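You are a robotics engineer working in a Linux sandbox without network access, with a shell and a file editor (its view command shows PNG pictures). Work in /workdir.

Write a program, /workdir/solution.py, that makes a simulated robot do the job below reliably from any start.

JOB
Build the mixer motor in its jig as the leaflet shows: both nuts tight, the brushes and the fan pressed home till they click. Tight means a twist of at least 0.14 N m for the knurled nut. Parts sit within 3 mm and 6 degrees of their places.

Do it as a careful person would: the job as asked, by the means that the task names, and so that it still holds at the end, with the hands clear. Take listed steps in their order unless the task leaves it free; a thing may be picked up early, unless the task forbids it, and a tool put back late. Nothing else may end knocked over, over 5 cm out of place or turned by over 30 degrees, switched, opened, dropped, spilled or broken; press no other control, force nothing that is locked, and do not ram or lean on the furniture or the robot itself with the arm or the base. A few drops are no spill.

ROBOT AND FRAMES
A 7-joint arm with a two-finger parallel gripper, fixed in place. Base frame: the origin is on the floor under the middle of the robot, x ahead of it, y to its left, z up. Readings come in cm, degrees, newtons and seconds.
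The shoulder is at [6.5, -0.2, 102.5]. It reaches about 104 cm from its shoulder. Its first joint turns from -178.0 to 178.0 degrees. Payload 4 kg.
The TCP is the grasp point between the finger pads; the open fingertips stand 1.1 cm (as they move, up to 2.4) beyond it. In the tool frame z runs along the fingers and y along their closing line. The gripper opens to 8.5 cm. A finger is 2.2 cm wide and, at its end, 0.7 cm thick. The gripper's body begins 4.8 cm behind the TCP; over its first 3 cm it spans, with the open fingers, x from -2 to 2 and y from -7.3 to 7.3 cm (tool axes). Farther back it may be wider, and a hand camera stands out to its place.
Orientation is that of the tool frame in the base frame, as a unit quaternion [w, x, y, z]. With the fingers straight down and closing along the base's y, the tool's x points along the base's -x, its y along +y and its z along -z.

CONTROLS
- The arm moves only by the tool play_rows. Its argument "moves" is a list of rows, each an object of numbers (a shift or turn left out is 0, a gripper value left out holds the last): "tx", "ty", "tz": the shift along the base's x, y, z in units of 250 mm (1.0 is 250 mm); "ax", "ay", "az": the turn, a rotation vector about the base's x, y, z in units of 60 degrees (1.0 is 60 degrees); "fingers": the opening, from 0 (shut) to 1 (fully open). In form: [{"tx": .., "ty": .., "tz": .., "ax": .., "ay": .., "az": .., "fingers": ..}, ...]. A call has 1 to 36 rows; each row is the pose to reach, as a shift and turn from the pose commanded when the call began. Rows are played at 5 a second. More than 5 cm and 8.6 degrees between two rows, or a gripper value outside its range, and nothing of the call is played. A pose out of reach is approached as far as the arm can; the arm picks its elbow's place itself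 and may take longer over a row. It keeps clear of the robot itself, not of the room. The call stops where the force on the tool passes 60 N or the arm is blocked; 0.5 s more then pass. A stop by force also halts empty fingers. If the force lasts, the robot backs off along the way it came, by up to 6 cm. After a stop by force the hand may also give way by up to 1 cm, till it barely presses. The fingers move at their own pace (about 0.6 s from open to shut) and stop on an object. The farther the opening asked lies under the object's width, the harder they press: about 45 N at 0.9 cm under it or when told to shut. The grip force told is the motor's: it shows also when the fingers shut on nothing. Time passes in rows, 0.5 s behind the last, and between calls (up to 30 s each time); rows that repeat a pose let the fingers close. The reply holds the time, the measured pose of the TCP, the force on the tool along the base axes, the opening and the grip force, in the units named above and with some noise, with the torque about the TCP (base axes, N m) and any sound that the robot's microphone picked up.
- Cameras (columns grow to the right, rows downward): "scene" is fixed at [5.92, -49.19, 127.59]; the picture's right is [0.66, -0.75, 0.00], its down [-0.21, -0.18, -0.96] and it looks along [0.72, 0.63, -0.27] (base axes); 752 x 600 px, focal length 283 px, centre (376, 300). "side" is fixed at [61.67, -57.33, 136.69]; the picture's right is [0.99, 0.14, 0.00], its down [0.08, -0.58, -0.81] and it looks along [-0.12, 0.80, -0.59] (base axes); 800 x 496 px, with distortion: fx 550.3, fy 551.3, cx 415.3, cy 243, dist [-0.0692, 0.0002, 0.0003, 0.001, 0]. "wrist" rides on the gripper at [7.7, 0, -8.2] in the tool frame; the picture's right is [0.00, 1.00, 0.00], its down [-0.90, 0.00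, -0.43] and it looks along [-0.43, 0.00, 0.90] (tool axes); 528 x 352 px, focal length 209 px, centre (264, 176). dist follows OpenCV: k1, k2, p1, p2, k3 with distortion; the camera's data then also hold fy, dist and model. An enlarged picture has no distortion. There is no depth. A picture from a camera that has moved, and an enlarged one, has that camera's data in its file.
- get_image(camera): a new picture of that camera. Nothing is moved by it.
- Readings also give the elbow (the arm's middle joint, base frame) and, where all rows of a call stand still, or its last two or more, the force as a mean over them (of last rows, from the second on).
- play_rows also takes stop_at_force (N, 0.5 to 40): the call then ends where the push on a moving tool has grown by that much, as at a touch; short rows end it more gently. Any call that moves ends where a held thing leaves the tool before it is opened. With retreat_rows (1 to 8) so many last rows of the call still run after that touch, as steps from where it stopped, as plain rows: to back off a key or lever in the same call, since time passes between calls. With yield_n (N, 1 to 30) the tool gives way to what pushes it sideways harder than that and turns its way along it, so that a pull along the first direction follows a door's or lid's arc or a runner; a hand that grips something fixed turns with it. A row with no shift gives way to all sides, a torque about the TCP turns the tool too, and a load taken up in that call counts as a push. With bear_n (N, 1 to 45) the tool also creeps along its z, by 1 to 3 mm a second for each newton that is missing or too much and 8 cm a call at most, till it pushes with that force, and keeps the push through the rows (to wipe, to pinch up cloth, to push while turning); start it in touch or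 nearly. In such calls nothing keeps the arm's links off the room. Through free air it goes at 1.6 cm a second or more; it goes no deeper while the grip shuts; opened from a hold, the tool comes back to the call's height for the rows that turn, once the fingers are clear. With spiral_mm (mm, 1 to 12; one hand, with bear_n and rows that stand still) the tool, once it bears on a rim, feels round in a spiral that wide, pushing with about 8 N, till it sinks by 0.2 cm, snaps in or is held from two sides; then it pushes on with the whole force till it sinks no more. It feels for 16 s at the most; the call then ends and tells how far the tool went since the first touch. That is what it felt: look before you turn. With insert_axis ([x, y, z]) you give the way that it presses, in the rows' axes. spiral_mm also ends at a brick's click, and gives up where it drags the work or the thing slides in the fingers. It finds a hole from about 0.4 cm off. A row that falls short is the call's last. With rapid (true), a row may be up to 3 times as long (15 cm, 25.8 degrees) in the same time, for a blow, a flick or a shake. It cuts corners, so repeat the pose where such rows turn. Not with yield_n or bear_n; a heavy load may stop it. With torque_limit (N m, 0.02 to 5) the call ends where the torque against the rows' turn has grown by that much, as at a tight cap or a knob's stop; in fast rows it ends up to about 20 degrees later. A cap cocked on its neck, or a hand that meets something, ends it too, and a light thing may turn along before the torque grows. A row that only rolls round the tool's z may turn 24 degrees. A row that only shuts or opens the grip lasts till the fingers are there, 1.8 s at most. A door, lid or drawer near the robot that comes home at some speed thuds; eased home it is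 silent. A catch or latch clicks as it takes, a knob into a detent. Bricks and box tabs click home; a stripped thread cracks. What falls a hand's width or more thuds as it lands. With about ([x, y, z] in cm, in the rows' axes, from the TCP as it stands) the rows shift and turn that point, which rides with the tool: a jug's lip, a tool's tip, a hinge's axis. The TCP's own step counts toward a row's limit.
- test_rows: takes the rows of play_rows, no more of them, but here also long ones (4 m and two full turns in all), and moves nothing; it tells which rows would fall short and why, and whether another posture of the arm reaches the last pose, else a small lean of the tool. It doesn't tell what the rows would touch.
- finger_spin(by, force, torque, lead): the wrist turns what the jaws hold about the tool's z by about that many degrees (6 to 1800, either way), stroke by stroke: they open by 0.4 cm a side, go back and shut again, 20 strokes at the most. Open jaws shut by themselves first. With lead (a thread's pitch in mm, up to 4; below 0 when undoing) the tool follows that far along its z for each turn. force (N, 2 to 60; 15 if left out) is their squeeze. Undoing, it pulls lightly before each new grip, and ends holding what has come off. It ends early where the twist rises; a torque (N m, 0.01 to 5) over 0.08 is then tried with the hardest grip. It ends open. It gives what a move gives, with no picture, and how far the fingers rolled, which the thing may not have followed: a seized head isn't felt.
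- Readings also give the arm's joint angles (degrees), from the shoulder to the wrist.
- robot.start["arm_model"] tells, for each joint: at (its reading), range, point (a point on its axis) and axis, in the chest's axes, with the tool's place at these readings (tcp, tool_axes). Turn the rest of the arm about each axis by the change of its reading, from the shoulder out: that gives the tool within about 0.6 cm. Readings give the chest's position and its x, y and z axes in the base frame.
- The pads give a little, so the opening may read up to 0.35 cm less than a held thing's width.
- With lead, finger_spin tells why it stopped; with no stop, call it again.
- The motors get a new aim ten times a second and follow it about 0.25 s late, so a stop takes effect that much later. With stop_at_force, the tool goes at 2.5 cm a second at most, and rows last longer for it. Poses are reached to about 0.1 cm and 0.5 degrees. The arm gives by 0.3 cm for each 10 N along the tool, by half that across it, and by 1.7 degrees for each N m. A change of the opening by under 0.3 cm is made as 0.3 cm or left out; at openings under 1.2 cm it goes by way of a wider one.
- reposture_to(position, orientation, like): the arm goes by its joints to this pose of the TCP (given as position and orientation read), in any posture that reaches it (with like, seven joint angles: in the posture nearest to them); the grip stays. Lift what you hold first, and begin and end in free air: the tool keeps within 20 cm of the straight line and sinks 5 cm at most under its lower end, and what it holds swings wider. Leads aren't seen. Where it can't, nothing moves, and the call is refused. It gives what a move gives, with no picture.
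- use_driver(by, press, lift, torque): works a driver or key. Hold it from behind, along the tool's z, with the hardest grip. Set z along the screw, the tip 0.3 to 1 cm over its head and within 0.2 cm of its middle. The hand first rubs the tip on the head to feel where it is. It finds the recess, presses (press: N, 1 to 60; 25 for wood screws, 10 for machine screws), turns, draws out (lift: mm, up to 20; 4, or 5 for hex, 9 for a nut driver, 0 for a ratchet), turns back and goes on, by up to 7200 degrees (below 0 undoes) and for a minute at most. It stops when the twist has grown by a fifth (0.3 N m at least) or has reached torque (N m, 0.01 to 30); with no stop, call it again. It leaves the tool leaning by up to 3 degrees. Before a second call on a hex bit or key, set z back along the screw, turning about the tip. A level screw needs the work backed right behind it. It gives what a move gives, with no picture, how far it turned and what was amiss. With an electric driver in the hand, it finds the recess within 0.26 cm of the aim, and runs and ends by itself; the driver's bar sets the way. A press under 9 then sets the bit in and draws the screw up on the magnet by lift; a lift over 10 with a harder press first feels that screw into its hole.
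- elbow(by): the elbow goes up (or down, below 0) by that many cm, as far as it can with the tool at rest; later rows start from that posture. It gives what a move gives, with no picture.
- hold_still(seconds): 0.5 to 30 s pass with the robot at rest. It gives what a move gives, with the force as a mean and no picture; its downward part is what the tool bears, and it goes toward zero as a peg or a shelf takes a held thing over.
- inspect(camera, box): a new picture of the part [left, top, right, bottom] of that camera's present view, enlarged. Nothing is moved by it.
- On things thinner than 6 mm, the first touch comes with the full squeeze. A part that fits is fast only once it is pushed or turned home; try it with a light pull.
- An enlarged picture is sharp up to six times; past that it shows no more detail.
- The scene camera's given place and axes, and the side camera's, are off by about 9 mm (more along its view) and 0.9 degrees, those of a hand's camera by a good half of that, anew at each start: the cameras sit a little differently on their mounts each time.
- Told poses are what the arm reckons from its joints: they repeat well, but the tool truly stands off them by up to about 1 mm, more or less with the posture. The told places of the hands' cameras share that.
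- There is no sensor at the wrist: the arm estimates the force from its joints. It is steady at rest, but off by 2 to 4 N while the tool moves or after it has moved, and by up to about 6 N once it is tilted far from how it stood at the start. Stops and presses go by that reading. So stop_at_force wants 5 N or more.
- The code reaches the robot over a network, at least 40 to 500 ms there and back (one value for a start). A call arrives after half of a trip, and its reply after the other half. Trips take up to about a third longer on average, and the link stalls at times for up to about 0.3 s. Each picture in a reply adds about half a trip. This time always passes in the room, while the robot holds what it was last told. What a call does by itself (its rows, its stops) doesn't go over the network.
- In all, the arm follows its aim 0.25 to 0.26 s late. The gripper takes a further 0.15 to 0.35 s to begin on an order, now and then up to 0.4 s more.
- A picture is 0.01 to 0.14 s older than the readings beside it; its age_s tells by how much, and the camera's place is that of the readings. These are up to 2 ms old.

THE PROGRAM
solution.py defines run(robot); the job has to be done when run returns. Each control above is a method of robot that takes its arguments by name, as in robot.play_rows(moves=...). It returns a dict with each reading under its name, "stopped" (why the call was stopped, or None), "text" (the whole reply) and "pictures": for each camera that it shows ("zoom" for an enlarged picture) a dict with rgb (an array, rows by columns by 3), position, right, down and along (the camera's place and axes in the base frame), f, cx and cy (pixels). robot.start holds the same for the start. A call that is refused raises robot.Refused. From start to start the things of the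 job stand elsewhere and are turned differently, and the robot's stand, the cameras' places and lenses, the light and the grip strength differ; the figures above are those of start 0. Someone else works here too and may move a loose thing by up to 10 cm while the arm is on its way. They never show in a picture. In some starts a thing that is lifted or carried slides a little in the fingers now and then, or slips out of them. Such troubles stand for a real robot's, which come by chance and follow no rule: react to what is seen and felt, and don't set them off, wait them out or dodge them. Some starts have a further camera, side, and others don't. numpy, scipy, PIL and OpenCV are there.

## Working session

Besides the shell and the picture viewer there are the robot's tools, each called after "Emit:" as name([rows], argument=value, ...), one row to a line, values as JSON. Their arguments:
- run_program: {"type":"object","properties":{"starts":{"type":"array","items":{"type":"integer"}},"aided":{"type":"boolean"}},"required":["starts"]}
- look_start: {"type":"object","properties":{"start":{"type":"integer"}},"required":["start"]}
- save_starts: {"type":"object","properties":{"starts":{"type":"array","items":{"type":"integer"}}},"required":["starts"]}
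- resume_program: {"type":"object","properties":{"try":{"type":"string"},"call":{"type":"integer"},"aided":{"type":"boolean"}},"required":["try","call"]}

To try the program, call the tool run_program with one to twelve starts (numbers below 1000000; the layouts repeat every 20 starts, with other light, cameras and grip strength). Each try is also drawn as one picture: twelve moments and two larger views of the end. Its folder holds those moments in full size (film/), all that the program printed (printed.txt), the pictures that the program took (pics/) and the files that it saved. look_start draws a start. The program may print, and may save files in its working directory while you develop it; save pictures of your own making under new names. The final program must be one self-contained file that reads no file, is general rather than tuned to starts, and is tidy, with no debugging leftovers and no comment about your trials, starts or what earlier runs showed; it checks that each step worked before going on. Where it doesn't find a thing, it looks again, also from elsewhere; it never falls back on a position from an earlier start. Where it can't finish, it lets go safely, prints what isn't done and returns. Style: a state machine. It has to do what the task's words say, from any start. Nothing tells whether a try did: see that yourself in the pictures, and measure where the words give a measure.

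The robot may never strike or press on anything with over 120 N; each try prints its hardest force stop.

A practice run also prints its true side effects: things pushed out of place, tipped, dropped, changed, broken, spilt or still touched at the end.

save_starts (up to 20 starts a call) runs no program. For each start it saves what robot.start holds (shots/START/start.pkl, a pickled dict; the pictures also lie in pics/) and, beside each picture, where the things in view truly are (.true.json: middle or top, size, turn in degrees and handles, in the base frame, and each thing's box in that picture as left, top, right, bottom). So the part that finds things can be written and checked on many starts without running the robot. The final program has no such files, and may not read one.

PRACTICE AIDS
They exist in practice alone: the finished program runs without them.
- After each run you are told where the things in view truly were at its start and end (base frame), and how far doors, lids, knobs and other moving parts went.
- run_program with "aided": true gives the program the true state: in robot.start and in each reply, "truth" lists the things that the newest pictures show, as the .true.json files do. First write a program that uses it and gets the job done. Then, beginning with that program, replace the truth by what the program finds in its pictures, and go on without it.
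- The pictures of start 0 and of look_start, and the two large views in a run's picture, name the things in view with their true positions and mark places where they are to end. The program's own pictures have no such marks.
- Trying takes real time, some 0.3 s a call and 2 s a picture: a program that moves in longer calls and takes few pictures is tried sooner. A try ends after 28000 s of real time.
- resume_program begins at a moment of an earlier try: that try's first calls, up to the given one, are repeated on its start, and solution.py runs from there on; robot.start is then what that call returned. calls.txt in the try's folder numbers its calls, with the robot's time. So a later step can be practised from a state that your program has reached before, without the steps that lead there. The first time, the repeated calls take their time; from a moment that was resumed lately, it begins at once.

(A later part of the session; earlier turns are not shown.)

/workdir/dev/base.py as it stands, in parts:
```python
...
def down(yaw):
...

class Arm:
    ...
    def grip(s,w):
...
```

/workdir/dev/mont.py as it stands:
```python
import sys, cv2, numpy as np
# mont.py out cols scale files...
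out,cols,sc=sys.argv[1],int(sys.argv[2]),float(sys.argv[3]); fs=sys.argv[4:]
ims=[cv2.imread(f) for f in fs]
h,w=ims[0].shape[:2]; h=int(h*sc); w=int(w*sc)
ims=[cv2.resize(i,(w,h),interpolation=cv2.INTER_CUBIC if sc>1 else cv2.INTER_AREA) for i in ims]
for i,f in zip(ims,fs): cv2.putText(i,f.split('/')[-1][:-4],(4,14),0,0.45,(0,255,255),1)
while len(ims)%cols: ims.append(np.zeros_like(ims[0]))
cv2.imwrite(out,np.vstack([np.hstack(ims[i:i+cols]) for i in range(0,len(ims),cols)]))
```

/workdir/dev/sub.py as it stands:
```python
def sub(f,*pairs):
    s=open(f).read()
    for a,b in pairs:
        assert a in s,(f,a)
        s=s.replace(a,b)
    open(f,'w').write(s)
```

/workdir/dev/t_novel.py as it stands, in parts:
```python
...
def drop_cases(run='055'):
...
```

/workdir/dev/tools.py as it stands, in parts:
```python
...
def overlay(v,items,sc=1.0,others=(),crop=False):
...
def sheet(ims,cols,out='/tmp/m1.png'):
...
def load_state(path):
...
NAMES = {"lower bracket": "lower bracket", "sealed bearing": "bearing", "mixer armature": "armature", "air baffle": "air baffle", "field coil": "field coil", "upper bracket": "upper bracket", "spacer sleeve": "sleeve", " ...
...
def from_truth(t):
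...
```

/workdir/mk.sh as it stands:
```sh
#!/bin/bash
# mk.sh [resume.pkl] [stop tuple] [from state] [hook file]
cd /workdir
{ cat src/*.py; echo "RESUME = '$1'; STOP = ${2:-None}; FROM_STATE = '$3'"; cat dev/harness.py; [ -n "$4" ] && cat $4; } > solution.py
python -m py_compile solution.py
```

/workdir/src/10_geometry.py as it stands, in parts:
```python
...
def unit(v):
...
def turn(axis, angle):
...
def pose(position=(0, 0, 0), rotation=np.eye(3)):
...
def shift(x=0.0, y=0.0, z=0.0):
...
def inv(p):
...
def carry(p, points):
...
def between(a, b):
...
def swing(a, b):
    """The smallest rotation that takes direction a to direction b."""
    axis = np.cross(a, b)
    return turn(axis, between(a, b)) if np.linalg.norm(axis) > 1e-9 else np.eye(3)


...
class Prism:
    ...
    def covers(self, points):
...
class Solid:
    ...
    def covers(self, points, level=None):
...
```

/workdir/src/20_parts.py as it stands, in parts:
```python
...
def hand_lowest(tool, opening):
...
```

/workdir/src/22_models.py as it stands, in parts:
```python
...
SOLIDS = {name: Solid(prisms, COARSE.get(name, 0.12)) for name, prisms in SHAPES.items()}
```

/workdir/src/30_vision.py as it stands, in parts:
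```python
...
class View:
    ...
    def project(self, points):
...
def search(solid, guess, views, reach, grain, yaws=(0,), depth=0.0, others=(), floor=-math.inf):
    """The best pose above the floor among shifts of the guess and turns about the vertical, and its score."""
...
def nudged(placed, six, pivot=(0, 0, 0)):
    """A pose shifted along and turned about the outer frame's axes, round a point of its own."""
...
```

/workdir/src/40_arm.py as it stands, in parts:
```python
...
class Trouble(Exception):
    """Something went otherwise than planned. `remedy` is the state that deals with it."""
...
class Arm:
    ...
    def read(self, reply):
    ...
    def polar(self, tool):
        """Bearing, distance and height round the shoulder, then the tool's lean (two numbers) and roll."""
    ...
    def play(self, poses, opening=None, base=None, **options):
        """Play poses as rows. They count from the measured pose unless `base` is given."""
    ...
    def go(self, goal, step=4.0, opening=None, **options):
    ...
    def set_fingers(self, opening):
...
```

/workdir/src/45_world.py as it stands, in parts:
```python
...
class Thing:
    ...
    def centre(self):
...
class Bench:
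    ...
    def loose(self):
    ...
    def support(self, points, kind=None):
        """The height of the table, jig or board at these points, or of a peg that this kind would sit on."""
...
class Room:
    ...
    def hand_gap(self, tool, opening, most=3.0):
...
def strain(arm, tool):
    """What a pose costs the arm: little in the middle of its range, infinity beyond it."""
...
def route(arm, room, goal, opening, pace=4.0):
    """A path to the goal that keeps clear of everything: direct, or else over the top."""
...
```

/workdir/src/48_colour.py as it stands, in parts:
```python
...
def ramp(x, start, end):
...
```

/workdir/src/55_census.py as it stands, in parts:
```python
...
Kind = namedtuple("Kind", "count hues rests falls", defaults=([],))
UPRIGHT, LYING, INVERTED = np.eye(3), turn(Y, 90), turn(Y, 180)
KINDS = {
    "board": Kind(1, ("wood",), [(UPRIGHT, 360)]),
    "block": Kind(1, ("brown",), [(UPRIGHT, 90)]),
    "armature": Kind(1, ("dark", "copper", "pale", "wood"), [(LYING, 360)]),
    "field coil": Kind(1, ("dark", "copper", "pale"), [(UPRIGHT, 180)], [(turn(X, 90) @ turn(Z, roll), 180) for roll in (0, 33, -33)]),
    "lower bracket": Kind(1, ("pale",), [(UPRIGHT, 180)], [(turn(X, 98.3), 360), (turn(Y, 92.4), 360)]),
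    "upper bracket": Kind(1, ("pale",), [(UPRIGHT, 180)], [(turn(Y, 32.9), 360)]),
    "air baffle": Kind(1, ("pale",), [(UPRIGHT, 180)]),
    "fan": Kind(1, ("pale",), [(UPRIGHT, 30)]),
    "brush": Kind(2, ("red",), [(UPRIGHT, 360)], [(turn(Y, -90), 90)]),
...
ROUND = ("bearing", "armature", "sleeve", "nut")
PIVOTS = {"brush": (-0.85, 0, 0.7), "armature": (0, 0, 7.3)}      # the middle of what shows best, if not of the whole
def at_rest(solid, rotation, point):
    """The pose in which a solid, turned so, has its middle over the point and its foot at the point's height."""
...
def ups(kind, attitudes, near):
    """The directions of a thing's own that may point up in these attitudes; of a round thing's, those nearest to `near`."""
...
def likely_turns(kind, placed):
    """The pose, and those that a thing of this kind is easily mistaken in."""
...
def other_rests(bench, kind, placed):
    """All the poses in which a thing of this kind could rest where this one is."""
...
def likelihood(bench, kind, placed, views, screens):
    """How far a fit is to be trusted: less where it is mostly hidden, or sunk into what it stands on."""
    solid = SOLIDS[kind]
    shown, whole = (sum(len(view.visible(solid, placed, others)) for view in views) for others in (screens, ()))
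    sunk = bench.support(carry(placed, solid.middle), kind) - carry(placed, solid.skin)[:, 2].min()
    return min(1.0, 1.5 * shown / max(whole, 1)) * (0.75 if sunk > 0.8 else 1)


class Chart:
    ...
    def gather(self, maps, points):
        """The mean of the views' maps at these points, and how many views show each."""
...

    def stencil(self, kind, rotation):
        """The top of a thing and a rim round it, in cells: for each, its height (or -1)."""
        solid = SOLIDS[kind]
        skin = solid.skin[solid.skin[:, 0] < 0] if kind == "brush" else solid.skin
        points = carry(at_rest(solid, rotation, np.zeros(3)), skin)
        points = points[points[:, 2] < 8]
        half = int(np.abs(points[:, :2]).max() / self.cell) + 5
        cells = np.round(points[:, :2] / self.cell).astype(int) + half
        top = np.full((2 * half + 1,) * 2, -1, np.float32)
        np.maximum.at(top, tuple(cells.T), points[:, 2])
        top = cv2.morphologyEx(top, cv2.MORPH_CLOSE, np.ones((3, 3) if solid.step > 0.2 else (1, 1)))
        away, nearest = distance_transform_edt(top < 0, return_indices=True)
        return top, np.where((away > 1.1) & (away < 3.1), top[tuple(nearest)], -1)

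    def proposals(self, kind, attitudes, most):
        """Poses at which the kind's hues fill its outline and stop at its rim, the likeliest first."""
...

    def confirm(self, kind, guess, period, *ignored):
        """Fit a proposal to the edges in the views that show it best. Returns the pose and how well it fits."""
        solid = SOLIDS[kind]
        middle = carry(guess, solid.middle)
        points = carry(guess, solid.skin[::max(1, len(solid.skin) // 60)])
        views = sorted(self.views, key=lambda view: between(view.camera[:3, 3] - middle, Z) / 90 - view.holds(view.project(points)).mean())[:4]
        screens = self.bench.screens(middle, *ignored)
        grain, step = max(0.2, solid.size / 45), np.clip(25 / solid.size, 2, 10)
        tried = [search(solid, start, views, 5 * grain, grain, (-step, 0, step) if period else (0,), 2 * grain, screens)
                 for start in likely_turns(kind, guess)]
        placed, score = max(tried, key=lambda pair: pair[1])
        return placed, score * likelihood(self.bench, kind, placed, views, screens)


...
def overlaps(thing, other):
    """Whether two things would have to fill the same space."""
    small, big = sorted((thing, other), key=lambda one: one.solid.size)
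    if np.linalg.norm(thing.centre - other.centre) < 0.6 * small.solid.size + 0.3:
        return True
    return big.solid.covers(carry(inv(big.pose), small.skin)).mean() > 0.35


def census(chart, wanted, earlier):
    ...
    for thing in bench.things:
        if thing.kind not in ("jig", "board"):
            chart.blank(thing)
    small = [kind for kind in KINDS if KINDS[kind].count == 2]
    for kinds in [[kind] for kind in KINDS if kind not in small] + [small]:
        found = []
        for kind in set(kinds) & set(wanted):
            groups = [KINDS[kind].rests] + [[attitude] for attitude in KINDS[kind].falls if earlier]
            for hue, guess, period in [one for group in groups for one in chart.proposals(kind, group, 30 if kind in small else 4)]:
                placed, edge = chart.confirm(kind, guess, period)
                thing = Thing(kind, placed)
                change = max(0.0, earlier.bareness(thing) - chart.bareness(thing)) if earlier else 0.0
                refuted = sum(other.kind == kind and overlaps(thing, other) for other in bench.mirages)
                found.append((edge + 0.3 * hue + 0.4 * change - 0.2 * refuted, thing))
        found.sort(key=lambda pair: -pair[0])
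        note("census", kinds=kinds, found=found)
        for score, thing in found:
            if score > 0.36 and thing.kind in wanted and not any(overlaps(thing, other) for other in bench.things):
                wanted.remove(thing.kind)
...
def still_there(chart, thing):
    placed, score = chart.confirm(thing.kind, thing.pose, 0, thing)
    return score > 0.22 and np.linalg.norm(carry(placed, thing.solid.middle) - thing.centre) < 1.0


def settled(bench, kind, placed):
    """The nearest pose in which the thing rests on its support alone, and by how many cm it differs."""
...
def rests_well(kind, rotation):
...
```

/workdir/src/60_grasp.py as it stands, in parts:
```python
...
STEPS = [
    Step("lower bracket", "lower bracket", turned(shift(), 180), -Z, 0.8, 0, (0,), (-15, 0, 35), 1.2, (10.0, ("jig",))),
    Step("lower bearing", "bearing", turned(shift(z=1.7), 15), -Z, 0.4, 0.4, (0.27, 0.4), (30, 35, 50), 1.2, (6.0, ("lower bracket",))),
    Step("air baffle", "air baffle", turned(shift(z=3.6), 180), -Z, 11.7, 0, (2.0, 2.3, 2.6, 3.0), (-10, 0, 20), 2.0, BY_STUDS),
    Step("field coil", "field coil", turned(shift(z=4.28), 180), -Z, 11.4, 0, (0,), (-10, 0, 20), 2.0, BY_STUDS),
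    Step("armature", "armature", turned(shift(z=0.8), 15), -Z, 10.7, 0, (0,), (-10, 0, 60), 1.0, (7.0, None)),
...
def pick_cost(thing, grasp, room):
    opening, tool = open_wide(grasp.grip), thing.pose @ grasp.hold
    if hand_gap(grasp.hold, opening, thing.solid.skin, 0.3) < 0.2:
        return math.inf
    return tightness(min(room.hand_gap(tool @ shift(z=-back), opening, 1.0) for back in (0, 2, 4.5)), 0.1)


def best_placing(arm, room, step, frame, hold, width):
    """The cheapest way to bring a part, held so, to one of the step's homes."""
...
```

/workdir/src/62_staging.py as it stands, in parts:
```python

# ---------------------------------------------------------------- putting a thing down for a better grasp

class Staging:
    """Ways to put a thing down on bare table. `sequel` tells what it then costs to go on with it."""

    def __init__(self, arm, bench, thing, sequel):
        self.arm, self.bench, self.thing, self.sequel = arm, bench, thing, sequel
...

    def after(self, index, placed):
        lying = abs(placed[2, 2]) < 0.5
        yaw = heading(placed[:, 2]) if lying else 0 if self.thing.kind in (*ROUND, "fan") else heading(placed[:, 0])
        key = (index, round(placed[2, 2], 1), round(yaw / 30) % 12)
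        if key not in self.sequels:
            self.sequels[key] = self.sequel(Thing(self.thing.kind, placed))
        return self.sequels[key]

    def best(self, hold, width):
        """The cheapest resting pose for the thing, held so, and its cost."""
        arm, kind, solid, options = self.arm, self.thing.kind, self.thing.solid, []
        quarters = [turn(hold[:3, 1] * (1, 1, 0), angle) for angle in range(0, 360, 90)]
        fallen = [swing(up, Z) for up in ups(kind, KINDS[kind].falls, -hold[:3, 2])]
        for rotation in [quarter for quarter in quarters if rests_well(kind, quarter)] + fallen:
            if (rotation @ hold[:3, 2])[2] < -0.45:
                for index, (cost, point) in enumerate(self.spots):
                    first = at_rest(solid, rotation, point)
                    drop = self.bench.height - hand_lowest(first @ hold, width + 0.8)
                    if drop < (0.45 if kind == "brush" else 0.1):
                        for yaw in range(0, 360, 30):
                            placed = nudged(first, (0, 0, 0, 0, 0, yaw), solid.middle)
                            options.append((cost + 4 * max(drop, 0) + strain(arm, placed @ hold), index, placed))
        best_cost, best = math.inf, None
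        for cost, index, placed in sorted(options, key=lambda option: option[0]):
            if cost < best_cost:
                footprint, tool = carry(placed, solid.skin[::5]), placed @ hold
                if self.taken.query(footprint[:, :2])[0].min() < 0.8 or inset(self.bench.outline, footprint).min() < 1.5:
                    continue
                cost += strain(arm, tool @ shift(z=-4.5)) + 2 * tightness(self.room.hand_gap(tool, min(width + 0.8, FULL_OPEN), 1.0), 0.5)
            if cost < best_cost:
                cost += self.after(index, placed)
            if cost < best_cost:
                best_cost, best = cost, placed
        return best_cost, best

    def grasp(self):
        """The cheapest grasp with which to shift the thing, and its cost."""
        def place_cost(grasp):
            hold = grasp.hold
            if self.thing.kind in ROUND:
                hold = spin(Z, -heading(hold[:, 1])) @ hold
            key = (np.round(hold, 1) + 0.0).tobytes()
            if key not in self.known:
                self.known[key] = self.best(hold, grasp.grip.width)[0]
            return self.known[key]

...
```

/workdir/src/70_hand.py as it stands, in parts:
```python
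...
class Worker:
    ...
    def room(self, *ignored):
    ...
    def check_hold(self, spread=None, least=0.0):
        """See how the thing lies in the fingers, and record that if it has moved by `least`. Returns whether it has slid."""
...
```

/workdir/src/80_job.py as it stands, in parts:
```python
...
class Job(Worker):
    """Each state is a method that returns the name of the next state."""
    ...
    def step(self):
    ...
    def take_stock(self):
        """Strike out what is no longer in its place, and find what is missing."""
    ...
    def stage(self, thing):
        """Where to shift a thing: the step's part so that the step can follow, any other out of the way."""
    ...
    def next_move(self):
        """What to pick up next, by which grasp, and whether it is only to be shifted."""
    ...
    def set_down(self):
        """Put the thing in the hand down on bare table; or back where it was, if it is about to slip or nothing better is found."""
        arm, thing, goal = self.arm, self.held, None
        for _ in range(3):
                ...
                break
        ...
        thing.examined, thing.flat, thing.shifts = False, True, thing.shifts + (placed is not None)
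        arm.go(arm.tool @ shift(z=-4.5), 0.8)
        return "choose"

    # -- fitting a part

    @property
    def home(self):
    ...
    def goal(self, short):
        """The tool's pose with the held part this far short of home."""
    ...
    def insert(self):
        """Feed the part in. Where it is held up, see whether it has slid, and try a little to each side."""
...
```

```bash
cd /workdir && cp -r src /tmp/src_v056 && python - <<'E'
import sys; sys.path.insert(0,'dev')
from sub import sub
sub('src/55_census.py',
('[(UPRIGHT, 180)], [(turn(Y, 32.9), 360)]),','[(UPRIGHT, 180)], [(turn(Y, 32.9), 360), (INVERTED, 180)]),'),
('"air baffle": Kind(1, ("pale",), [(UPRIGHT, 180)]),','"air baffle": Kind(1, ("pale",), [(UPRIGHT, 180)], [(INVERTED, 180)]),'),
('"fan": Kind(1, ("pale",), [(UPRIGHT, 30)]),','"fan": Kind(1, ("pale",), [(UPRIGHT, 30)], [(INVERTED, 30)]),'),
('''    """How far a fit is to be trusted: less where it is mostly hidden, or sunk into what it stands on."""
    solid = SOLIDS[kind]
''','''    """How far a fit is to be trusted: less where it is mostly hidden, sunk into its support or inside another thing."""
    solid, skin = SOLIDS[kind], carry(placed, SOLIDS[kind].skin)
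'''),
('''    sunk = bench.support(carry(placed, solid.middle), kind) - carry(placed, solid.skin)[:, 2].min()
    return min(1.0, 1.5 * shown / max(whole, 1)) * (0.75 if sunk > 0.8 else 1)
''','''    sunk = bench.support(carry(placed, solid.middle), kind) - skin[:, 2].min()
    inside = max((other.covers(carry(inv(at), skin)).mean() for other, at in screens), default=0)
    return min(1.0, 1.5 * shown / max(whole, 1)) * (0.75 if sunk > 0.8 else 1) * (1 - 0.7 * ramp(inside, 0.3, 0.45))
'''),
('''    def stencil(self, kind, rotation):''','''    def changes(self, earlier, kind):
        """Poses at which something of this kind's size stands out, where the earlier chart had bare table or wood."""
        solid, layers = SOLIDS[kind], []
        floor = np.dstack([self.points[..., :2], self.bench.support(self.points)])
        for height in (0.8, 2.0, 3.5):
            (now, count), (then, known) = (chart.gather(chart.ground, floor + height * Z) for chart in (self, earlier))
            change = (np.where(known > 0.5, then, 0.6) - now) * np.minimum(count / 1.5, 1)
            layers.append(cv2.GaussianBlur(change, (0, 0), min(solid.size, 5) / 4 / self.cell))
        change = np.max(layers, 0)
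        peaks = (change > 0.3) & (change == maximum_filter(change, 2 * int(solid.size / self.cell) + 3))
        return [pose(point - PIVOTS.get(kind, solid.middle)) for point in floor[peaks][np.argsort(-change[peaks])[:4]]]

    def stencil(self, kind, rotation):'''),
('''    def confirm(self, kind, guess, period, *ignored):
        """Fit a proposal to the edges in the views that show it best. Returns the pose and how well it fits."""
        solid = SOLIDS[kind]
        middle = carry(guess, solid.middle)
        points = carry(guess, solid.skin[::max(1, len(solid.skin) // 60)])
''','''    def confirm(self, kind, guesses, turning, *ignored):
        """Fit guesses at one spot to the edges in the views that show it best. Returns a pose and how well it fits."""
        solid = SOLIDS[kind]
        middle = carry(guesses[0], solid.middle)
        points = carry(guesses[0], solid.skin[::max(1, len(solid.skin) // 60)])
'''),
('''        tried = [search(solid, start, views, 5 * grain, grain, (-step, 0, step) if period else (0,), 2 * grain, screens)
                 for start in likely_turns(kind, guess)]
''','''        tried = [search(solid, guess, views, 5 * grain, grain, (-step, 0, step) if turning else (0,), 2 * grain, screens)
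                 for guess in guesses]
'''),
('''            for hue, guess, period in [one for group in groups for one in chart.proposals(kind, group, 30 if kind in small else 4)]:
                placed, edge = chart.confirm(kind, guess, period)
''','''            spots = [(hue, likely_turns(kind, guess), period > 0) for group in groups
                     for hue, guess, period in chart.proposals(kind, group, 30 if kind in small else 4)]
            spots += [(0.2, other_rests(bench, kind, guess), False) for guess in (chart.changes(earlier, kind) if earlier else ())]
            for hue, guesses, turning in spots:
                placed, edge = chart.confirm(kind, guesses, turning)
'''),
('chart.confirm(thing.kind, thing.pose, 0, thing)','chart.confirm(thing.kind, likely_turns(thing.kind, thing.pose), False, thing)'),
('''    if np.linalg.norm(thing.centre - other.centre) < 0.6 * small.solid.size + 0.3:''','''    if big.kind not in ("jig", "board") and np.linalg.norm(thing.centre - other.centre) < 0.6 * small.solid.size + 0.3:'''),
)
E
cat > /tmp/t3.py <<'E'
__name__='x'
exec(open('/workdir/dev/t_novel.py').read())
C=drop_cases(); ims=[]
def note(what,**k):
    if what=='census' and k['found']: print('   ',[(round(float(s),2),t.centre.round(1).tolist(),round(between(t.pose[:3,2],Z))) for s,t in k['found'][:4]])
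for i in map(int,sys.argv[2:]):
    job=load_state(C[i][0]); t0=time.time(); views=job.views; old=list(job.bench.things)
    print(i,C[i][1]); job.take_stock(); print('   t',round(time.time()-t0))
    for t in job.bench.things:
        if t not in old:
            v=min(views,key=lambda v:np.linalg.norm(v.project(t.centre)-v.size/2)); u,w=(v.project(t.centre)*2).astype(int)
            im=np.pad(overlay(v,[(t.solid,t.pose)],2),((130,130),(130,130),(0,0)))[w:w+260,u:u+260].copy(); cv2.putText(im,f'{i} {t.kind}',(5,15),0,0.5,(255,255,0)); ims.append(im)
sheet(ims,7,sys.argv[1])
E
python /tmp/t3.py /tmp/a.png 3 6 32 36 39 43 35 > /tmp/a.txt & python /tmp/t3.py /tmp/b.png 56 62 64 67 34 42 17 > /tmp/b.txt; wait; cat /tmp/a.txt /tmp/b.txt; python dev/mont.py /tmp/m1.png 1 1 /tmp/a.png /tmp/b.png
```

```text
3 armature [49.19 24.73 98.49]
    [(0.62, [51.7, 32.6, 75.9], 90), (0.28, [84.2, 5.7, 73.3], 90), (0.25, [52.8, 19.3, 74.1], 90), (0.22, [40.6, -3.9, 73.5], 90)]
   t 9
6 upper bracket [47.66 25.43 90.6 ]
    [(1.02, [45.6, -2.0, 74.2], 33), (0.84, [45.2, -2.4, 74.1], 0), (0.78, [45.6, -2.0, 74.6], 33), (0.7, [45.4, -2.2, 74.1], 180)]
   t 18
32 upper bracket [43.74 50.29 84.26]
    [(1.05, [46.9, 41.4, 74.1], 180), (0.92, [46.7, 41.4, 74.7], 180), (0.75, [46.7, 41.4, 73.3], 0), (0.62, [47.1, 41.0, 73.5], 33)]
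   t 14
36 fan [53.74 40.41 86.18]
    [(1.34, [56.7, 36.6, 72.8], 180), (1.12, [56.7, 36.6, 72.8], 180), (0.87, [56.7, 36.6, 73.2], 0), (0.59, [48.1, 42.8, 72.8], 180)]
   t 4
39 field coil [38.62 57.34 97.17]
    [(0.76, [23.0, 63.8, 75.2], 90), (0.7, [22.8, 63.8, 75.1], 90), (0.66, [21.7, 64.0, 75.2], 0), (0.66, [23.3, 64.4, 75.0], 90)]
   t 18
43 upper bracket [58.55 44.5  89.85]
    [(1.03, [59.9, 42.8, 73.5], 180), (0.69, [59.9, 42.6, 73.3], 0), (0.66, [59.7, 42.6, 73.7], 180), (0.59, [59.1, 42.9, 73.5], 33)]
    [(0.63, [15.3, 74.2, 71.9], 0), (0.61, [11.7, 73.8, 72.7], 0), (0.59, [11.7, 74.2, 72.7], 0), (0.57, [11.5, 74.6, 72.1], 0)]
   t 18
35 brush [30.67 44.13 87.71]
    [(1.06, [33.3, 42.5, 72.5], 0), (0.88, [32.3, 42.6, 73.3], 90), (0.8, [33.4, 42.6, 72.3], 0), (0.66, [49.0, 43.7, 72.3], 0)]
   t 5
56 upper bracket [38.09 60.39 94.41]
    [(1.14, [47.2, 58.7, 73.8], 180), (0.85, [47.4, 58.9, 73.4], 180), (0.78, [47.2, 58.7, 73.4], 0), (0.66, [46.9, 59.3, 73.5], 33)]
   t 16
62 fan [35.14 42.3  98.87]
    [(0.99, [35.2, 42.3, 74.4], 0), (0.94, [35.2, 42.3, 74.2], 180), (0.83, [35.2, 42.3, 74.4], 0), (0.64, [47.8, 61.7, 72.4], 180)]
   t 5
64 air baffle [39.2  45.31 94.57]
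    [(1.03, [32.5, 38.9, 72.8], 180), (0.72, [32.5, 38.9, 72.4], 0), (0.42, [32.9, 37.3, 73.0], 0), (0.26, [66.9, 53.3, 73.2], 0)]
   t 6
67 sleeve [39.89 40.18 96.  ]
    [(1.12, [41.6, 28.9, 72.5], 90), (0.93, [41.1, 29.7, 73.7], 0), (0.92, [41.7, 29.1, 72.3], 90), (0.76, [30.9, 37.3, 74.3], 0)]
   t 5
34 nut [25.17 49.85 81.26]
    [(1.23, [27.5, 47.4, 72.4], 0), (1.18, [27.5, 47.4, 72.8], 180), (1.12, [27.5, 47.4, 72.4], 0), (0.88, [48.1, 44.6, 72.6], 180)]
   t 11
42 sleeve [65.09 29.55 83.46]
    [(1.01, [63.5, 33.0, 72.1], 90), (0.89, [63.5, 33.0, 72.1], 90), (0.66, [62.9, 33.8, 72.5], 0), (0.62, [15.3, 74.6, 71.9], 0)]
   t 6
17 sleeve [32.86 42.05 99.08]
    [(0.75, [33.0, 42.0, 76.4], 0), (0.62, [47.6, 29.2, 74.6], 0), (0.6, [47.6, 29.2, 74.6], 0), (0.6, [47.6, 29.2, 74.6], 0)]
   t 4
```

View /tmp/m1.png

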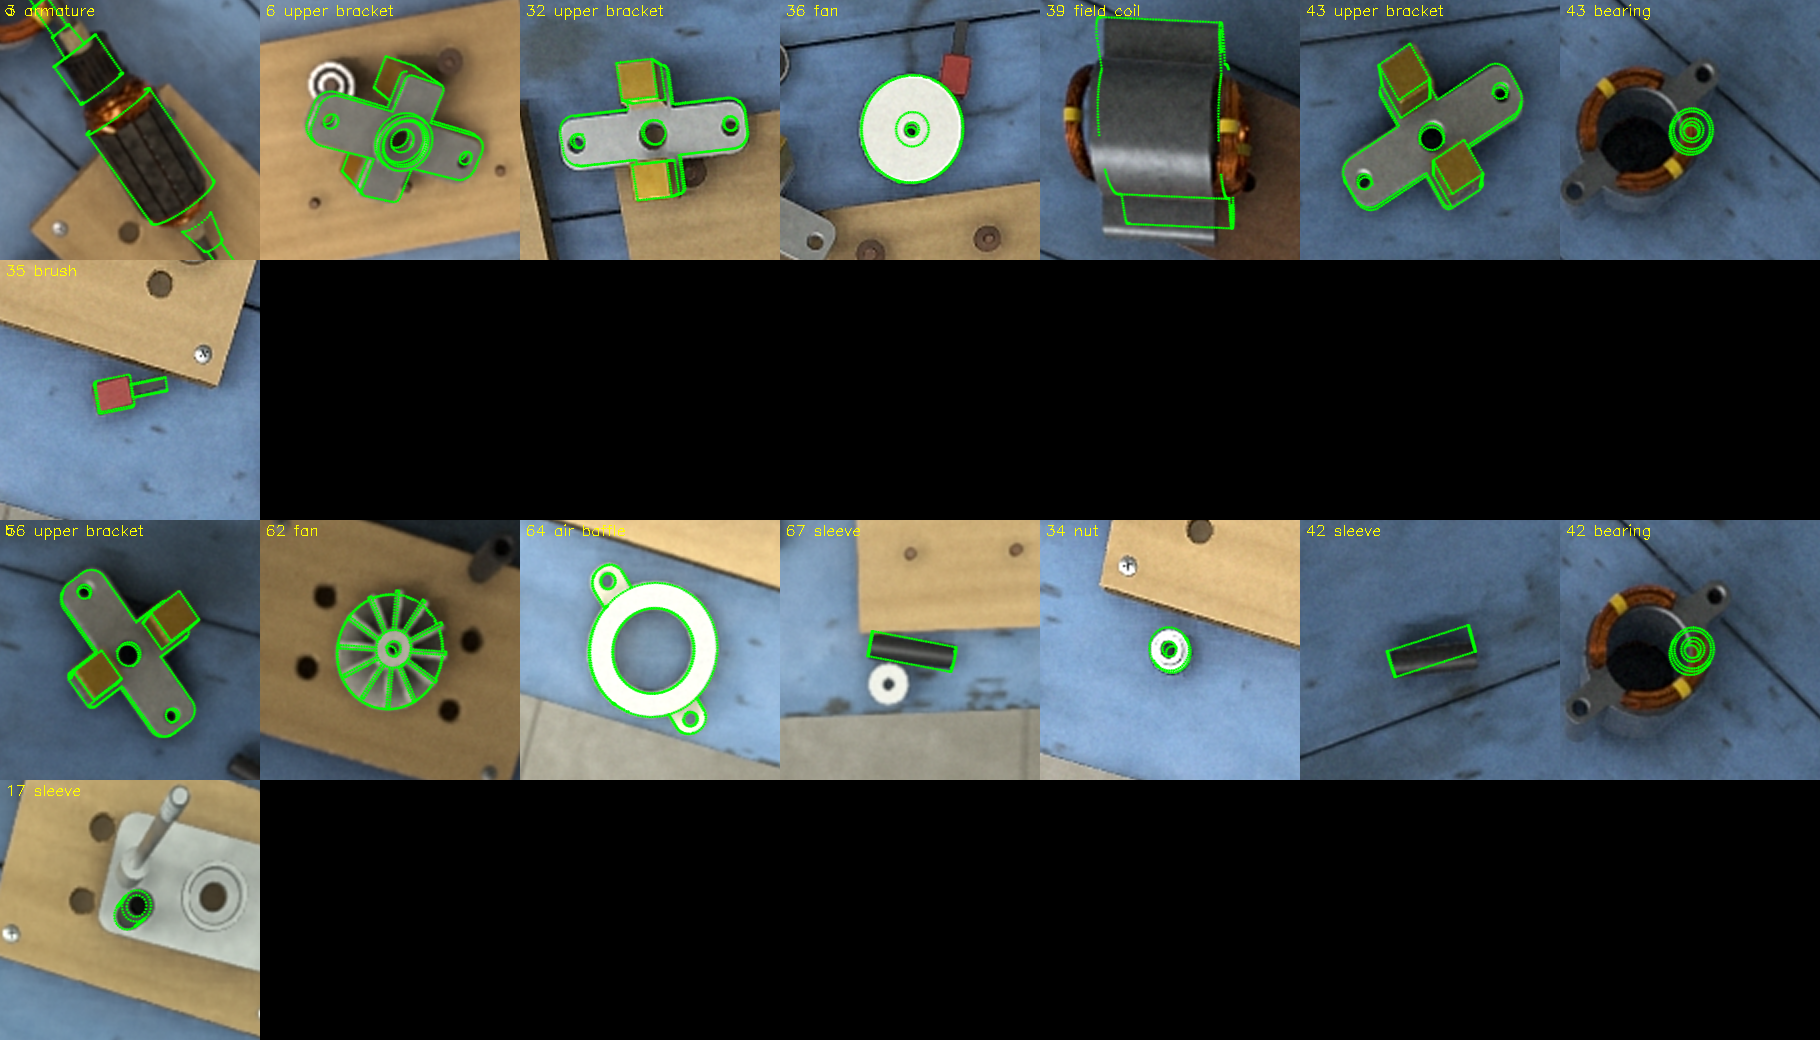

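```bash
cd /workdir && python - <<'E'
import sys; sys.path.insert(0,'dev')
from sub import sub
sub('src/62_staging.py',
('''    def best(self, hold, width):
        """The cheapest resting pose for the thing, held so, and its cost."""
        arm, kind, solid, options = self.arm, self.thing.kind, self.thing.solid, []
        quarters = [turn(hold[:3, 1] * (1, 1, 0), angle) for angle in range(0, 360, 90)]
        fallen = [swing(up, Z) for up in ups(kind, KINDS[kind].falls, -hold[:3, 2])]
        for rotation in [quarter for quarter in quarters if rests_well(kind, quarter)] + fallen:
            if (rotation @ hold[:3, 2])[2] < -0.45:
                for index, (cost, point) in enumerate(self.spots):
                    first = at_rest(solid, rotation, point)
                    drop = self.bench.height - hand_lowest(first @ hold, width + 0.8)
                    if drop < (0.45 if kind == "brush" else 0.1):
                        for yaw in range(0, 360, 30):
                            placed = nudged(first, (0, 0, 0, 0, 0, yaw), solid.middle)
                            options.append((cost + 4 * max(drop, 0) + strain(arm, placed @ hold), index, placed))
''','''    def attitudes(self, hold):
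        """How the thing, held so, can be put down. A flat one that is held from below may be left to topple upright."""
        kind, closing, fingers = self.thing.kind, hold[:3, 1] * (1, 1, 0), hold[:3, 2]
        resting = [turn(closing, angle) for angle in range(0, 360, 90) if rests_well(kind, turn(closing, angle))]
        resting += [swing(up, Z) for up in ups(kind, KINDS[kind].falls, -fingers)]
        toppling = [turn(closing, angle) for angle in (60, -60, 70, -70) if kind in TOPPLES and fingers[2] > 0]
        return ([rotation for rotation in resting if between(rotation @ fingers, -Z) < 63]
                + [rotation for rotation in toppling if between(rotation @ fingers, -Z) < 82])

    def best(self, hold, width):
        """The cheapest pose in which to put the thing down, held so, and its cost."""
        arm, kind, solid, options = self.arm, self.thing.kind, self.thing.solid, []
        for rotation in self.attitudes(hold):
            for index, (cost, point) in enumerate(self.spots):
                first = at_rest(solid, rotation, point)
                drop = self.bench.height - hand_lowest(first @ hold, width + 0.8)
                if drop < (0.45 if kind == "brush" else 0.1):
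                    for yaw in range(0, 360, 30):
                        placed = nudged(first, (0, 0, 0, 0, 0, yaw), solid.middle)
                        options.append((cost + 4 * max(drop, 0) + strain(arm, placed @ hold), index, placed))
'''),
('''# ---------------------------------------------------------------- putting a thing down for a better grasp

''','''# ---------------------------------------------------------------- putting a thing down for a better grasp

TOPPLES = ("air baffle", "upper bracket", "fan")


'''))
sub('src/10_geometry.py',
('''    return turn(axis, between(a, b)) if np.linalg.norm(axis) > 1e-9 else np.eye(3)''',
 '''    if np.linalg.norm(axis) < 1e-9:
        axis = np.cross(a, X if abs(unit(a)[0]) < 0.9 else Y)
    return turn(axis, between(a, b))'''))
sub('src/60_grasp.py',
('''    if hand_gap(grasp.hold, opening, thing.solid.skin, 0.3) < 0.2:''','''    if hand_gap(grasp.hold, opening, thing.solid.skin, 0.3) < 0.2 or room.hand_gap(tool, grasp.grip.width, 0.3) < 0.05:'''))
sub('src/80_job.py',
('''        arm.go(arm.tool @ shift(z=-4.5), 0.8)
        return "choose"
''','''        arm.go(arm.tool @ shift(z=-4.5), 0.8)
        if placed is not None and settled(self.bench, thing.kind, placed)[1] > 1:
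            self.bench.things.remove(thing)
            return "survey"
        return "choose"
'''))
E
F="in hand\|HEARD\|hand fit\|== \|pre-grasp"; ./lg 055 228 1927 2532 "$F" 150 | head -40; echo; ./lg 055 228 3970 4359 "$F" 150 | head -36
```

```text
[1927] RESULT sleeve ok troubles 2 searches 3 
[1928] MOVED mixer armature [32.1, 49.6, 73.8] 90 from (31.3, 41.8, 73.8) tcp [17.76, 68.14, 80.99]
[1928] MOVED field coil [13.9, 69.0, 75.6] 180 from (15.3, 68.6, 75.6) tcp [17.76, 68.14, 80.99]
[1928] MOVED spacer sleeve [54.0, 34.1, 72.6] 90 from (35.3, 27.9, 72.6) tcp [17.76, 68.14, 80.99]
[1935] located sleeve share 0.11 at [16.75 70.1 73.01] moved [-0.93 0.4 0.69] rot [-1.9 -1.28 53.57] TRUE [33.1, 29.8, 74.1] tilt 0 flat=False
[1935] TROUBLE in choose: the sleeve is not where it was seen 
[1992] stock slee45.3 missing []
[1996] MOVED field coil [10.9, 67.7, 76.4] 136 from (13.9, 69.0, 75.6) tcp [13.15, 63.5, 77.31]
[2000] located sleeve share 0.18 at [13.3 71.03 73.72] moved [-0.38 0.33 1.6] rot [12.03 -12.8 -56.68] TRUE [33.1, 29.8, 74.1] tilt 0 flat=False
[2000] TROUBLE in choose: the sleeve is not where it was seen 
[2055] stock slee48.4 missing []
[2064] located sleeve share 0.17 at [14.58 73.82 73.48] moved [0.87 -0.3 1.36] rot [8.8 27.54 35.64] TRUE [33.1, 29.8, 74.1] tilt 0 flat=False
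[2064] TROUBLE in choose: the sleeve is not where it was seen 
[2121] stock slee49.8 missing []
[2129] located sleeve share 0.20 at [11.59 74.78 72.62] moved [-0.74 -0.22 -1.05] rot [-13.52 77.4 11.09] TRUE [33.1, 29.8, 74.1] tilt 0 flat=False
[2129] TROUBLE in choose: the sleeve is not where it was seen 
[2188] stock slee48.8 missing []
[2197] located sleeve share 0.24 at [9.25 71.98 74.07] moved [-1.08 -1.02 0.4] rot [-0. -0. 4.95] TRUE [33.1, 29.8, 74.1] tilt 0 flat=True
[2197] TROUBLE in choose: the sleeve is not where it was seen 
[2258] stock bear64.1 slee47.4 missing []
[2266] located sleeve share 0.36 at [15.33 74.3 75.02] moved [0.2 0.7 1.35] rot [1.57 0.62 -8.41] TRUE [33.1, 29.8, 74.1] tilt 0 flat=False
[2266] grasp kind=sleeve staging=True pitch=10 hold=[0.1 -0.16 4.27] polar=[82.75 74.68 77.19 5.68 -10.21 29.84]
[2267] MOVED field coil [12.2, 73.0, 75.6] 180 from (13.9, 69.0, 75.6) tcp [15.73, 73.29, 81.73]
[2268] TROUBLE in pick: the sleeve is no longer there 
[2276] located sleeve share 0.30 at [16.11 75.31 76.] moved [0.78 1.01 0.97] rot [-2.65 -13.93 -14.36] TRUE [33.1, 29.8, 74.1] tilt 0 flat=False
[2276] TROUBLE in choose: the sleeve is not where it was seen 
[2333] stock bear9.1 slee0.3 missing []
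[2338] located sleeve share 0.52 at [54.02 34.08 72.56] moved [-0.11 -0.13 0.24] rot [9.01 -0.3 2.78] TRUE [54.0, 34.1, 72.6] tilt 90 flat=True
[2343] located bearing share 0.12 at [55.17 34.12 72.32] moved [-0.35 0.11 0.4] rot [-0. -0. 0.01] TRUE [54.2, 25.2, 73.7] tilt 0 flat=True
[2343] TROUBLE in plan: the bearing is not where it was seen 
[2398] stock bear64.1 missing []
[2404] located sleeve share 0.59 at [54.04 34.07 72.53] moved [0.03 -0.01 -0.03] rot [-7.94 0.09 -0.16] TRUE [54.0, 34.1, 72.6] tilt 90 flat=True
[2404] grasp kind=sleeve staging=True pitch=-90 hold=[-2.1 -0.04 3.2] polar=[35.99 58.02 74.63 -0. -0. -36.68]
[2409] closed width=1.20 want=1.20 force=[0.4 -1.7 0.1] err=[0.01 -0.01 -0.05]
[2412] set down back=False at=[64.79 30.07 74.58] polar=[27.1 66.04 74.58 0. 0. 93.7]
[2426] located sleeve share 0.59 at [64.27 30.99 72.52] moved [-0.03 -0.03 0.02] rot [0.68 -0.77 0.12] TRUE [64.2, 31.0, 72.6] tilt 90 flat=True
[2426] grasp kind=sleeve staging=False pitch=50 hold=[-2.15 0. 3.86] polar=[26.49 66.12 74.67 39.88 3.12 -85.52]
[2433] closed width=1.20 want=1.20 force=[1.3 -0.7 3.1] err=[-0.09 0.07 0.03]
[2437] DROP sleeve [65.09 29.55 83.46]
[2438] LIES [([33.1, 29.8, 74.1], 0), ([35.3, 27.9, 72.6], 90), ([54.0, 34.1, 72.6], 90), ([54.0, 34.0, 76.5], 90), ([64.2, 31.1, 75.6], 89), ([64.2, 

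[3970] RESULT nut ok troubles 1 searches 2 
[3976] located nut share 0.44 at [39.45 24.34 72.77] moved [0.12 -0.07 -0.] rot [0. -0. -0.43] TRUE [39.3, 24.4, 72.8] tilt 0 flat=True
[3976] grasp kind=nut staging=False pitch=0 hold=[0. 0. 3.28] polar=[36.05 41.37 75.24 -0. -0. -15.]
[3981] closed width=2.00 want=1.90 force=[0.7 0.7 -2.3] err=[-0. -0.07 -0.01]
[3985] DROP nut [42.97 29.09 95.36]
[3986] LIES [([51.4, 39.6, 72.8], 0), ([51.4, 39.7, 76.8], 0), ([39.4, 38.0, 95.5], 0), ([37.4, 37.1, 74.6], 180), ([37.4, 37.0, 78.6], 180), ([26.2, 
[3986] TROUBLE in bring: dropped 
[4044] stock nut12.0 missing []
[4051] located nut share 0.22 at [63.26 41.04 72.25] moved [-0.07 0.03 -0.12] rot [5.51 1.06 8.39] TRUE [51.4, 39.6, 72.8] tilt 0 flat=False
[4051] TROUBLE in choose: the nut is not where it was seen 
[4106] stock nut6.5 missing []
[4115] located nut share 0.18 at [56.37 43.71 72.77] moved [0.24 -0.3 0.2] rot [0.01 180. 0.] TRUE [51.4, 39.6, 72.8] tilt 0 flat=True
[4115] TROUBLE in choose: the nut is not where it was seen 
[4172] stock nut14.7 missing []
[4179] located nut share 0.37 at [54.21 25.1 73.24] moved [0.08 -0.11 -1.13] rot [8.25 -178.7 3.88] TRUE [51.4, 39.6, 72.8] tilt 0 flat=False
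[4179] grasp kind=nut staging=True pitch=0 hold=[0. 0. 3.04] polar=[27.59 54.44 75.48 -1.8 2.02 30.85]
[4183] closed width=2.16 want=1.90 force=[-0.8 1.4 -0.1] err=[0.02 0.01 0.]
[4185] TROUBLE in pick: the fingers missed the nut 
[4193] located nut share 0.36 at [54.25 25.09 73.18] moved [0.05 -0.04 -0.06] rot [-0.28 -2.74 0.07] TRUE [51.4, 39.6, 72.8] tilt 0 flat=False
[4193] grasp kind=nut staging=True pitch=0 hold=[0. 0. 3.1] polar=[27.63 54.38 75.48 -3.33 -0.29 -88.33]
[4198] closed width=2.16 want=1.90 force=[-0.7 0.7 -3.3] err=[0.01 0.01 0.01]
[4200] TROUBLE in pick: the fingers missed the nut 
[4208] located nut share 0.41 at [54.19 25.16 73.21] moved [-0.09 0.1 0.03] rot [3.71 3.9 8.45] TRUE [51.4, 39.6, 72.8] tilt 0 flat=False
[4208] grasp kind=nut staging=True pitch=0 hold=[0. 0. 3.05] polar=[27.5 54.42 75.46 1.69 1.34 -45.81]
[4216] closed width=2.16 want=1.90 force=[-0.2 1.1 -1.2] err=[-0.06 -0.02 0.05]
[4218] TROUBLE in pick: the fingers missed the nut 
[4227] located nut share 0.37 at [54.18 25.03 73.16] moved [-0.03 -0.13 -0.05] rot [-5.15 -0.17 4.82] TRUE [39.4, 24.3, 72.8] tilt 1 flat=False
[4227] grasp kind=nut staging=True pitch=10 hold=[0.11 0.32 3.23] polar=[27.92 54.61 75.56 5.61 -1.32 60.97]
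[4232] closed width=2.16 want=1.90 force=[-0.4 -0.4 -1.7] err=[0.04 0.02 -0.03]
[4234] TROUBLE in pick: the fingers missed the nut 
[4242] located nut share 0.41 at [54.27 25.05 73.13] moved [0.11 0.01 -0.03] rot [0.84 -5.89 0.51] TRUE [51.4, 39.6, 72.8] tilt 0 flat=False
[4242] grasp kind=nut staging=True pitch=10 hold=[0.07 -0.35 3.2] polar=[27.28 54.31 75.55 4.85 -1.61 93.24]
[4247] closed width=2.16 want=1.90 force=[0.1 1.3 -2.6] err=[-0.03 0. 0.01]
[4249] TROUBLE in pick: the fingers missed the nut 
[4258] located nut share 0.41 at [54.23 25.07 73.18] moved [-0.03 0.04 0.05] rot [4.25 4.07 3.86] TRUE [51.4, 39.6, 72.8] tilt 0 flat=False
[4258] grasp kind=nut staging=True pitch=0 hold=[0. 0. 3.06] polar=[27.45 54.34 75.44 0.59 -0.65 -0.3]
```

```bash
cd /workdir && cat > dev/h_drop2.py <<'E'
# drop parts again and again, and recover them; nothing is assembled
import random
ORDER = globals().get('ORDER', [13, 13, 13, 7, 7, 7, 2, 2, 2, 3, 4, 0]); T = {'k': 0, 'dropped': False}
_leave, _choose = Job.leave, Job.choose
Job.step = property(lambda self: STEPS[ORDER[min(T['k'], len(ORDER) - 1)]])
Job.frame = property(lambda self: self.jig.pose @ shift(z=1.0))
def where(kind):
    LOG['truth'].clear()
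    for cam in LOG['robot'].start['pictures']: LOG['robot'].get_image(camera=cam)
    return [t for t in LOG['truth'].values() if NAMES.get(t['name']) == kind]
def result(self, how):
    log('RESULT', self.step.title, how, 'troubles', self.troubles, 'searches', self.searches, T.get('lay'), self.reason if how != 'ok' else '')
    self.troubles, self.searches, T['dropped'] = 0, 1, False
def bring(self):
    arm = self.arm; rnd = random.Random(LOG['robot'].calls + int(1000 * arm.eye.mount[0, 3]))
    self.check_hold()
    if self.unsure: raise Trouble('slid too far')
    placing = best_placing(arm, self.room(), self.step, self.frame, self.hold, self.grasp.grip.width)
    if placing.home is None: raise Trouble('cannot be fitted')
    if T['dropped']:
        result(self, 'ok')
        if ORDER[T['k'] + 1:T['k'] + 2] != [ORDER[T['k']]]:
            T['next'] = True
            return 'set_down'
        T['k'] += 1
    self.bias, self.placing = np.eye(4), placing
    path = route(arm, self.room(), self.goal(self.step.lead + self.step.hover), arm.opening, 2.5)
    arm.play(path[:rnd.randint(2, max(3, int(0.7 * len(path))))]); arm.gripping = False
    arm.set_fingers(self.grasp.grip.width + 0.5); log('DROP', self.held.kind, fmt(arm.tool[:3, 3]))
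    arm.robot.hold_still(seconds=3); T['lay'] = [(t['centre'], t['tilt']) for t in where(self.held.kind)]; log('LIES', T['lay'])
    T['dropped'] = True
    if any(c[2] < 60 for c, _ in T['lay']): self.searches = 9
    raise Trouble('dropped', 'slipped')
def leave(self):
    _leave(self)
    if T['k'] >= len(ORDER) or not self.bench: return None
    kind = self.step.kind; result(self, 'FAIL'); now = where(kind); log('TRUTH', [(t['centre'], t['tilt']) for t in now])
    self.bench.things = [t for t in self.bench.things if t.kind != kind]
    for i in range(KINDS[kind].count):
        t = from_truth(now[i]) if i < len(now) else Thing(kind, pose((-50, -50 - 20 * T['k'], 10 * i))); t.fitted = True; self.bench.things.append(t)
    while T['k'] < len(ORDER) and self.step.kind == kind: T['k'] += 1
    return 'choose'
def choose(self):
    if T.pop('next', False): T['k'] += 1
    return 'leave' if T['k'] >= len(ORDER) else _choose(self)
def trace(self):
    self.bench.things.remove(self.part); return 'survey'
Job.bring, Job.leave, Job.choose, Job.trace = bring, leave, choose, trace
E
cat > /tmp/t4.py <<'E'
__name__='x'
exec(open('/workdir/dev/t_novel.py').read())
C=drop_cases()
for i in map(int,sys.argv[1:]):
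    job=load_state(C[i][0]); job.take_stock(); t0=time.time()
    Job.frame = property(lambda self: self.jig.pose @ shift(z=1.0))
    p=job.part=[t for t in job.bench.loose() if t.kind==job.step.kind][0]; p.pose=settled(job.bench,p.kind,p.pose)[0]; p.flat=False
    try: thing,g,st=job.next_move()
    except Trouble as e: print(i,e); continue
    c,placed=job.stage(thing).best(g.hold,g.grip.width)
    print(i,thing.kind,g.pitch,g.grip.width,'pick',job.arm.polar(thing.pose@g.hold).round(),'put',job.arm.polar(placed@g.hold).round(),'tilt',round(between(placed[:3,2],Z)),'cost',round(c,1),'t',round(time.time()-t0),settled(job.bench,p.kind,placed)[1])
E
python /tmp/t4.py 36 43 & python /tmp/t4.py 56 64; wait
```

```text
56 upper bracket -120 6.4 pick [ 54.  71.  74.  40. -44.  42.] put [  3.  60.  77.  50.  -3. -93.] tilt 70 cost 4.1 t 22 4.471792698786824
64 air baffle -120 6.1 pick [ 55.  46.  74.  38. -47.  39.] put [  3.  66.  77.  50.  -2. -93.] tilt 70 cost 15.6 t 15 8.002441093192049
36 fan 150 5.0 pick [ 37.  63.  74. -29.   9.  74.] put [ 18.  55.  76.  77. -21.  75.] tilt 70 cost 16.7 t 271 4.724766096891342
43 upper bracket -120 6.4 pick [ 39.  68.  74. -52. -30. -60.] put [ -2.  66.  77.  50.   2. -88.] tilt 70 cost 6.8 t 48 4.477782100260812
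```

```bash
cd /workdir && python - <<'E'
import sys; sys.path.insert(0,'dev')
from sub import sub
sub('src/62_staging.py',
('''    def after(self, index, placed):
''','''    def after(self, index, placed):
        """What it costs to go on with the thing once it is put down so at this spot."""
        if topples(self.thing.kind, placed):
            placed = at_rest(self.thing.solid, swing(placed[:3, 2], Z) @ placed[:3, :3], self.spots[index][1])
'''),
('''        toppling = [turn(closing, angle) for angle in (60, -60, 70, -70) if kind in TOPPLES and fingers[2] > 0]
''','''        toppling = [turn(closing, angle) for angle in (61, -61, 69, -69) if topples(kind, turn(closing, angle))]
'''),
('''if between(rotation @ fingers, -Z) < 82])''','''if fingers[2] > 0 and between(rotation @ fingers, -Z) < 80])'''),
('''TOPPLES = ("air baffle", "upper bracket", "fan")
''','''def topples(kind, rotation):
    """Whether a flat thing that is let go of in this attitude falls over onto its foot."""
    return kind in ("air baffle", "upper bracket", "fan") and 45 < between(rotation[:3, 2], Z) < 75
'''),
('''            if self.thing.kind in ROUND:
                hold = spin''','''            if self.thing.kind in (*ROUND, "fan"):
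                hold = spin'''))
sub('src/80_job.py',('placed is not None and settled(self.bench, thing.kind, placed)[1] > 1:','placed is not None and topples(thing.kind, placed):'))
E
python /tmp/t4.py 36 43 & python /tmp/t4.py 56 64; wait; ./mk.sh "" None "" dev/h_drop2.py
```

```text
36 fan 140 5.0 pick [ 37.  63.  74. -38.  11.  73.] put [ 29.  64.  76. -31. -64. -26.] tilt 69 cost 3.7 t 99 4.687726933562664
43 upper bracket 140 6.4 pick [ 39.  69.  74. -34. -21. 121.] put [ 48.  66.  76.  68. -21.  72.] tilt 69 cost 2.3 t 23 4.382728422268764
56 upper bracket -120 6.4 pick [ 54.  71.  74.  40. -44.  42.] put [  6.  66.  77.  51.  -5. -96.] tilt 69 cost 2.9 t 20 4.376990620554068
64 air baffle -120 6.1 pick [ 55.  46.  74.  38. -47.  39.] put [  3.  66.  76.  51.  -2. -93.] tilt 69 cost 5.9 t 136 7.917272558105474
```

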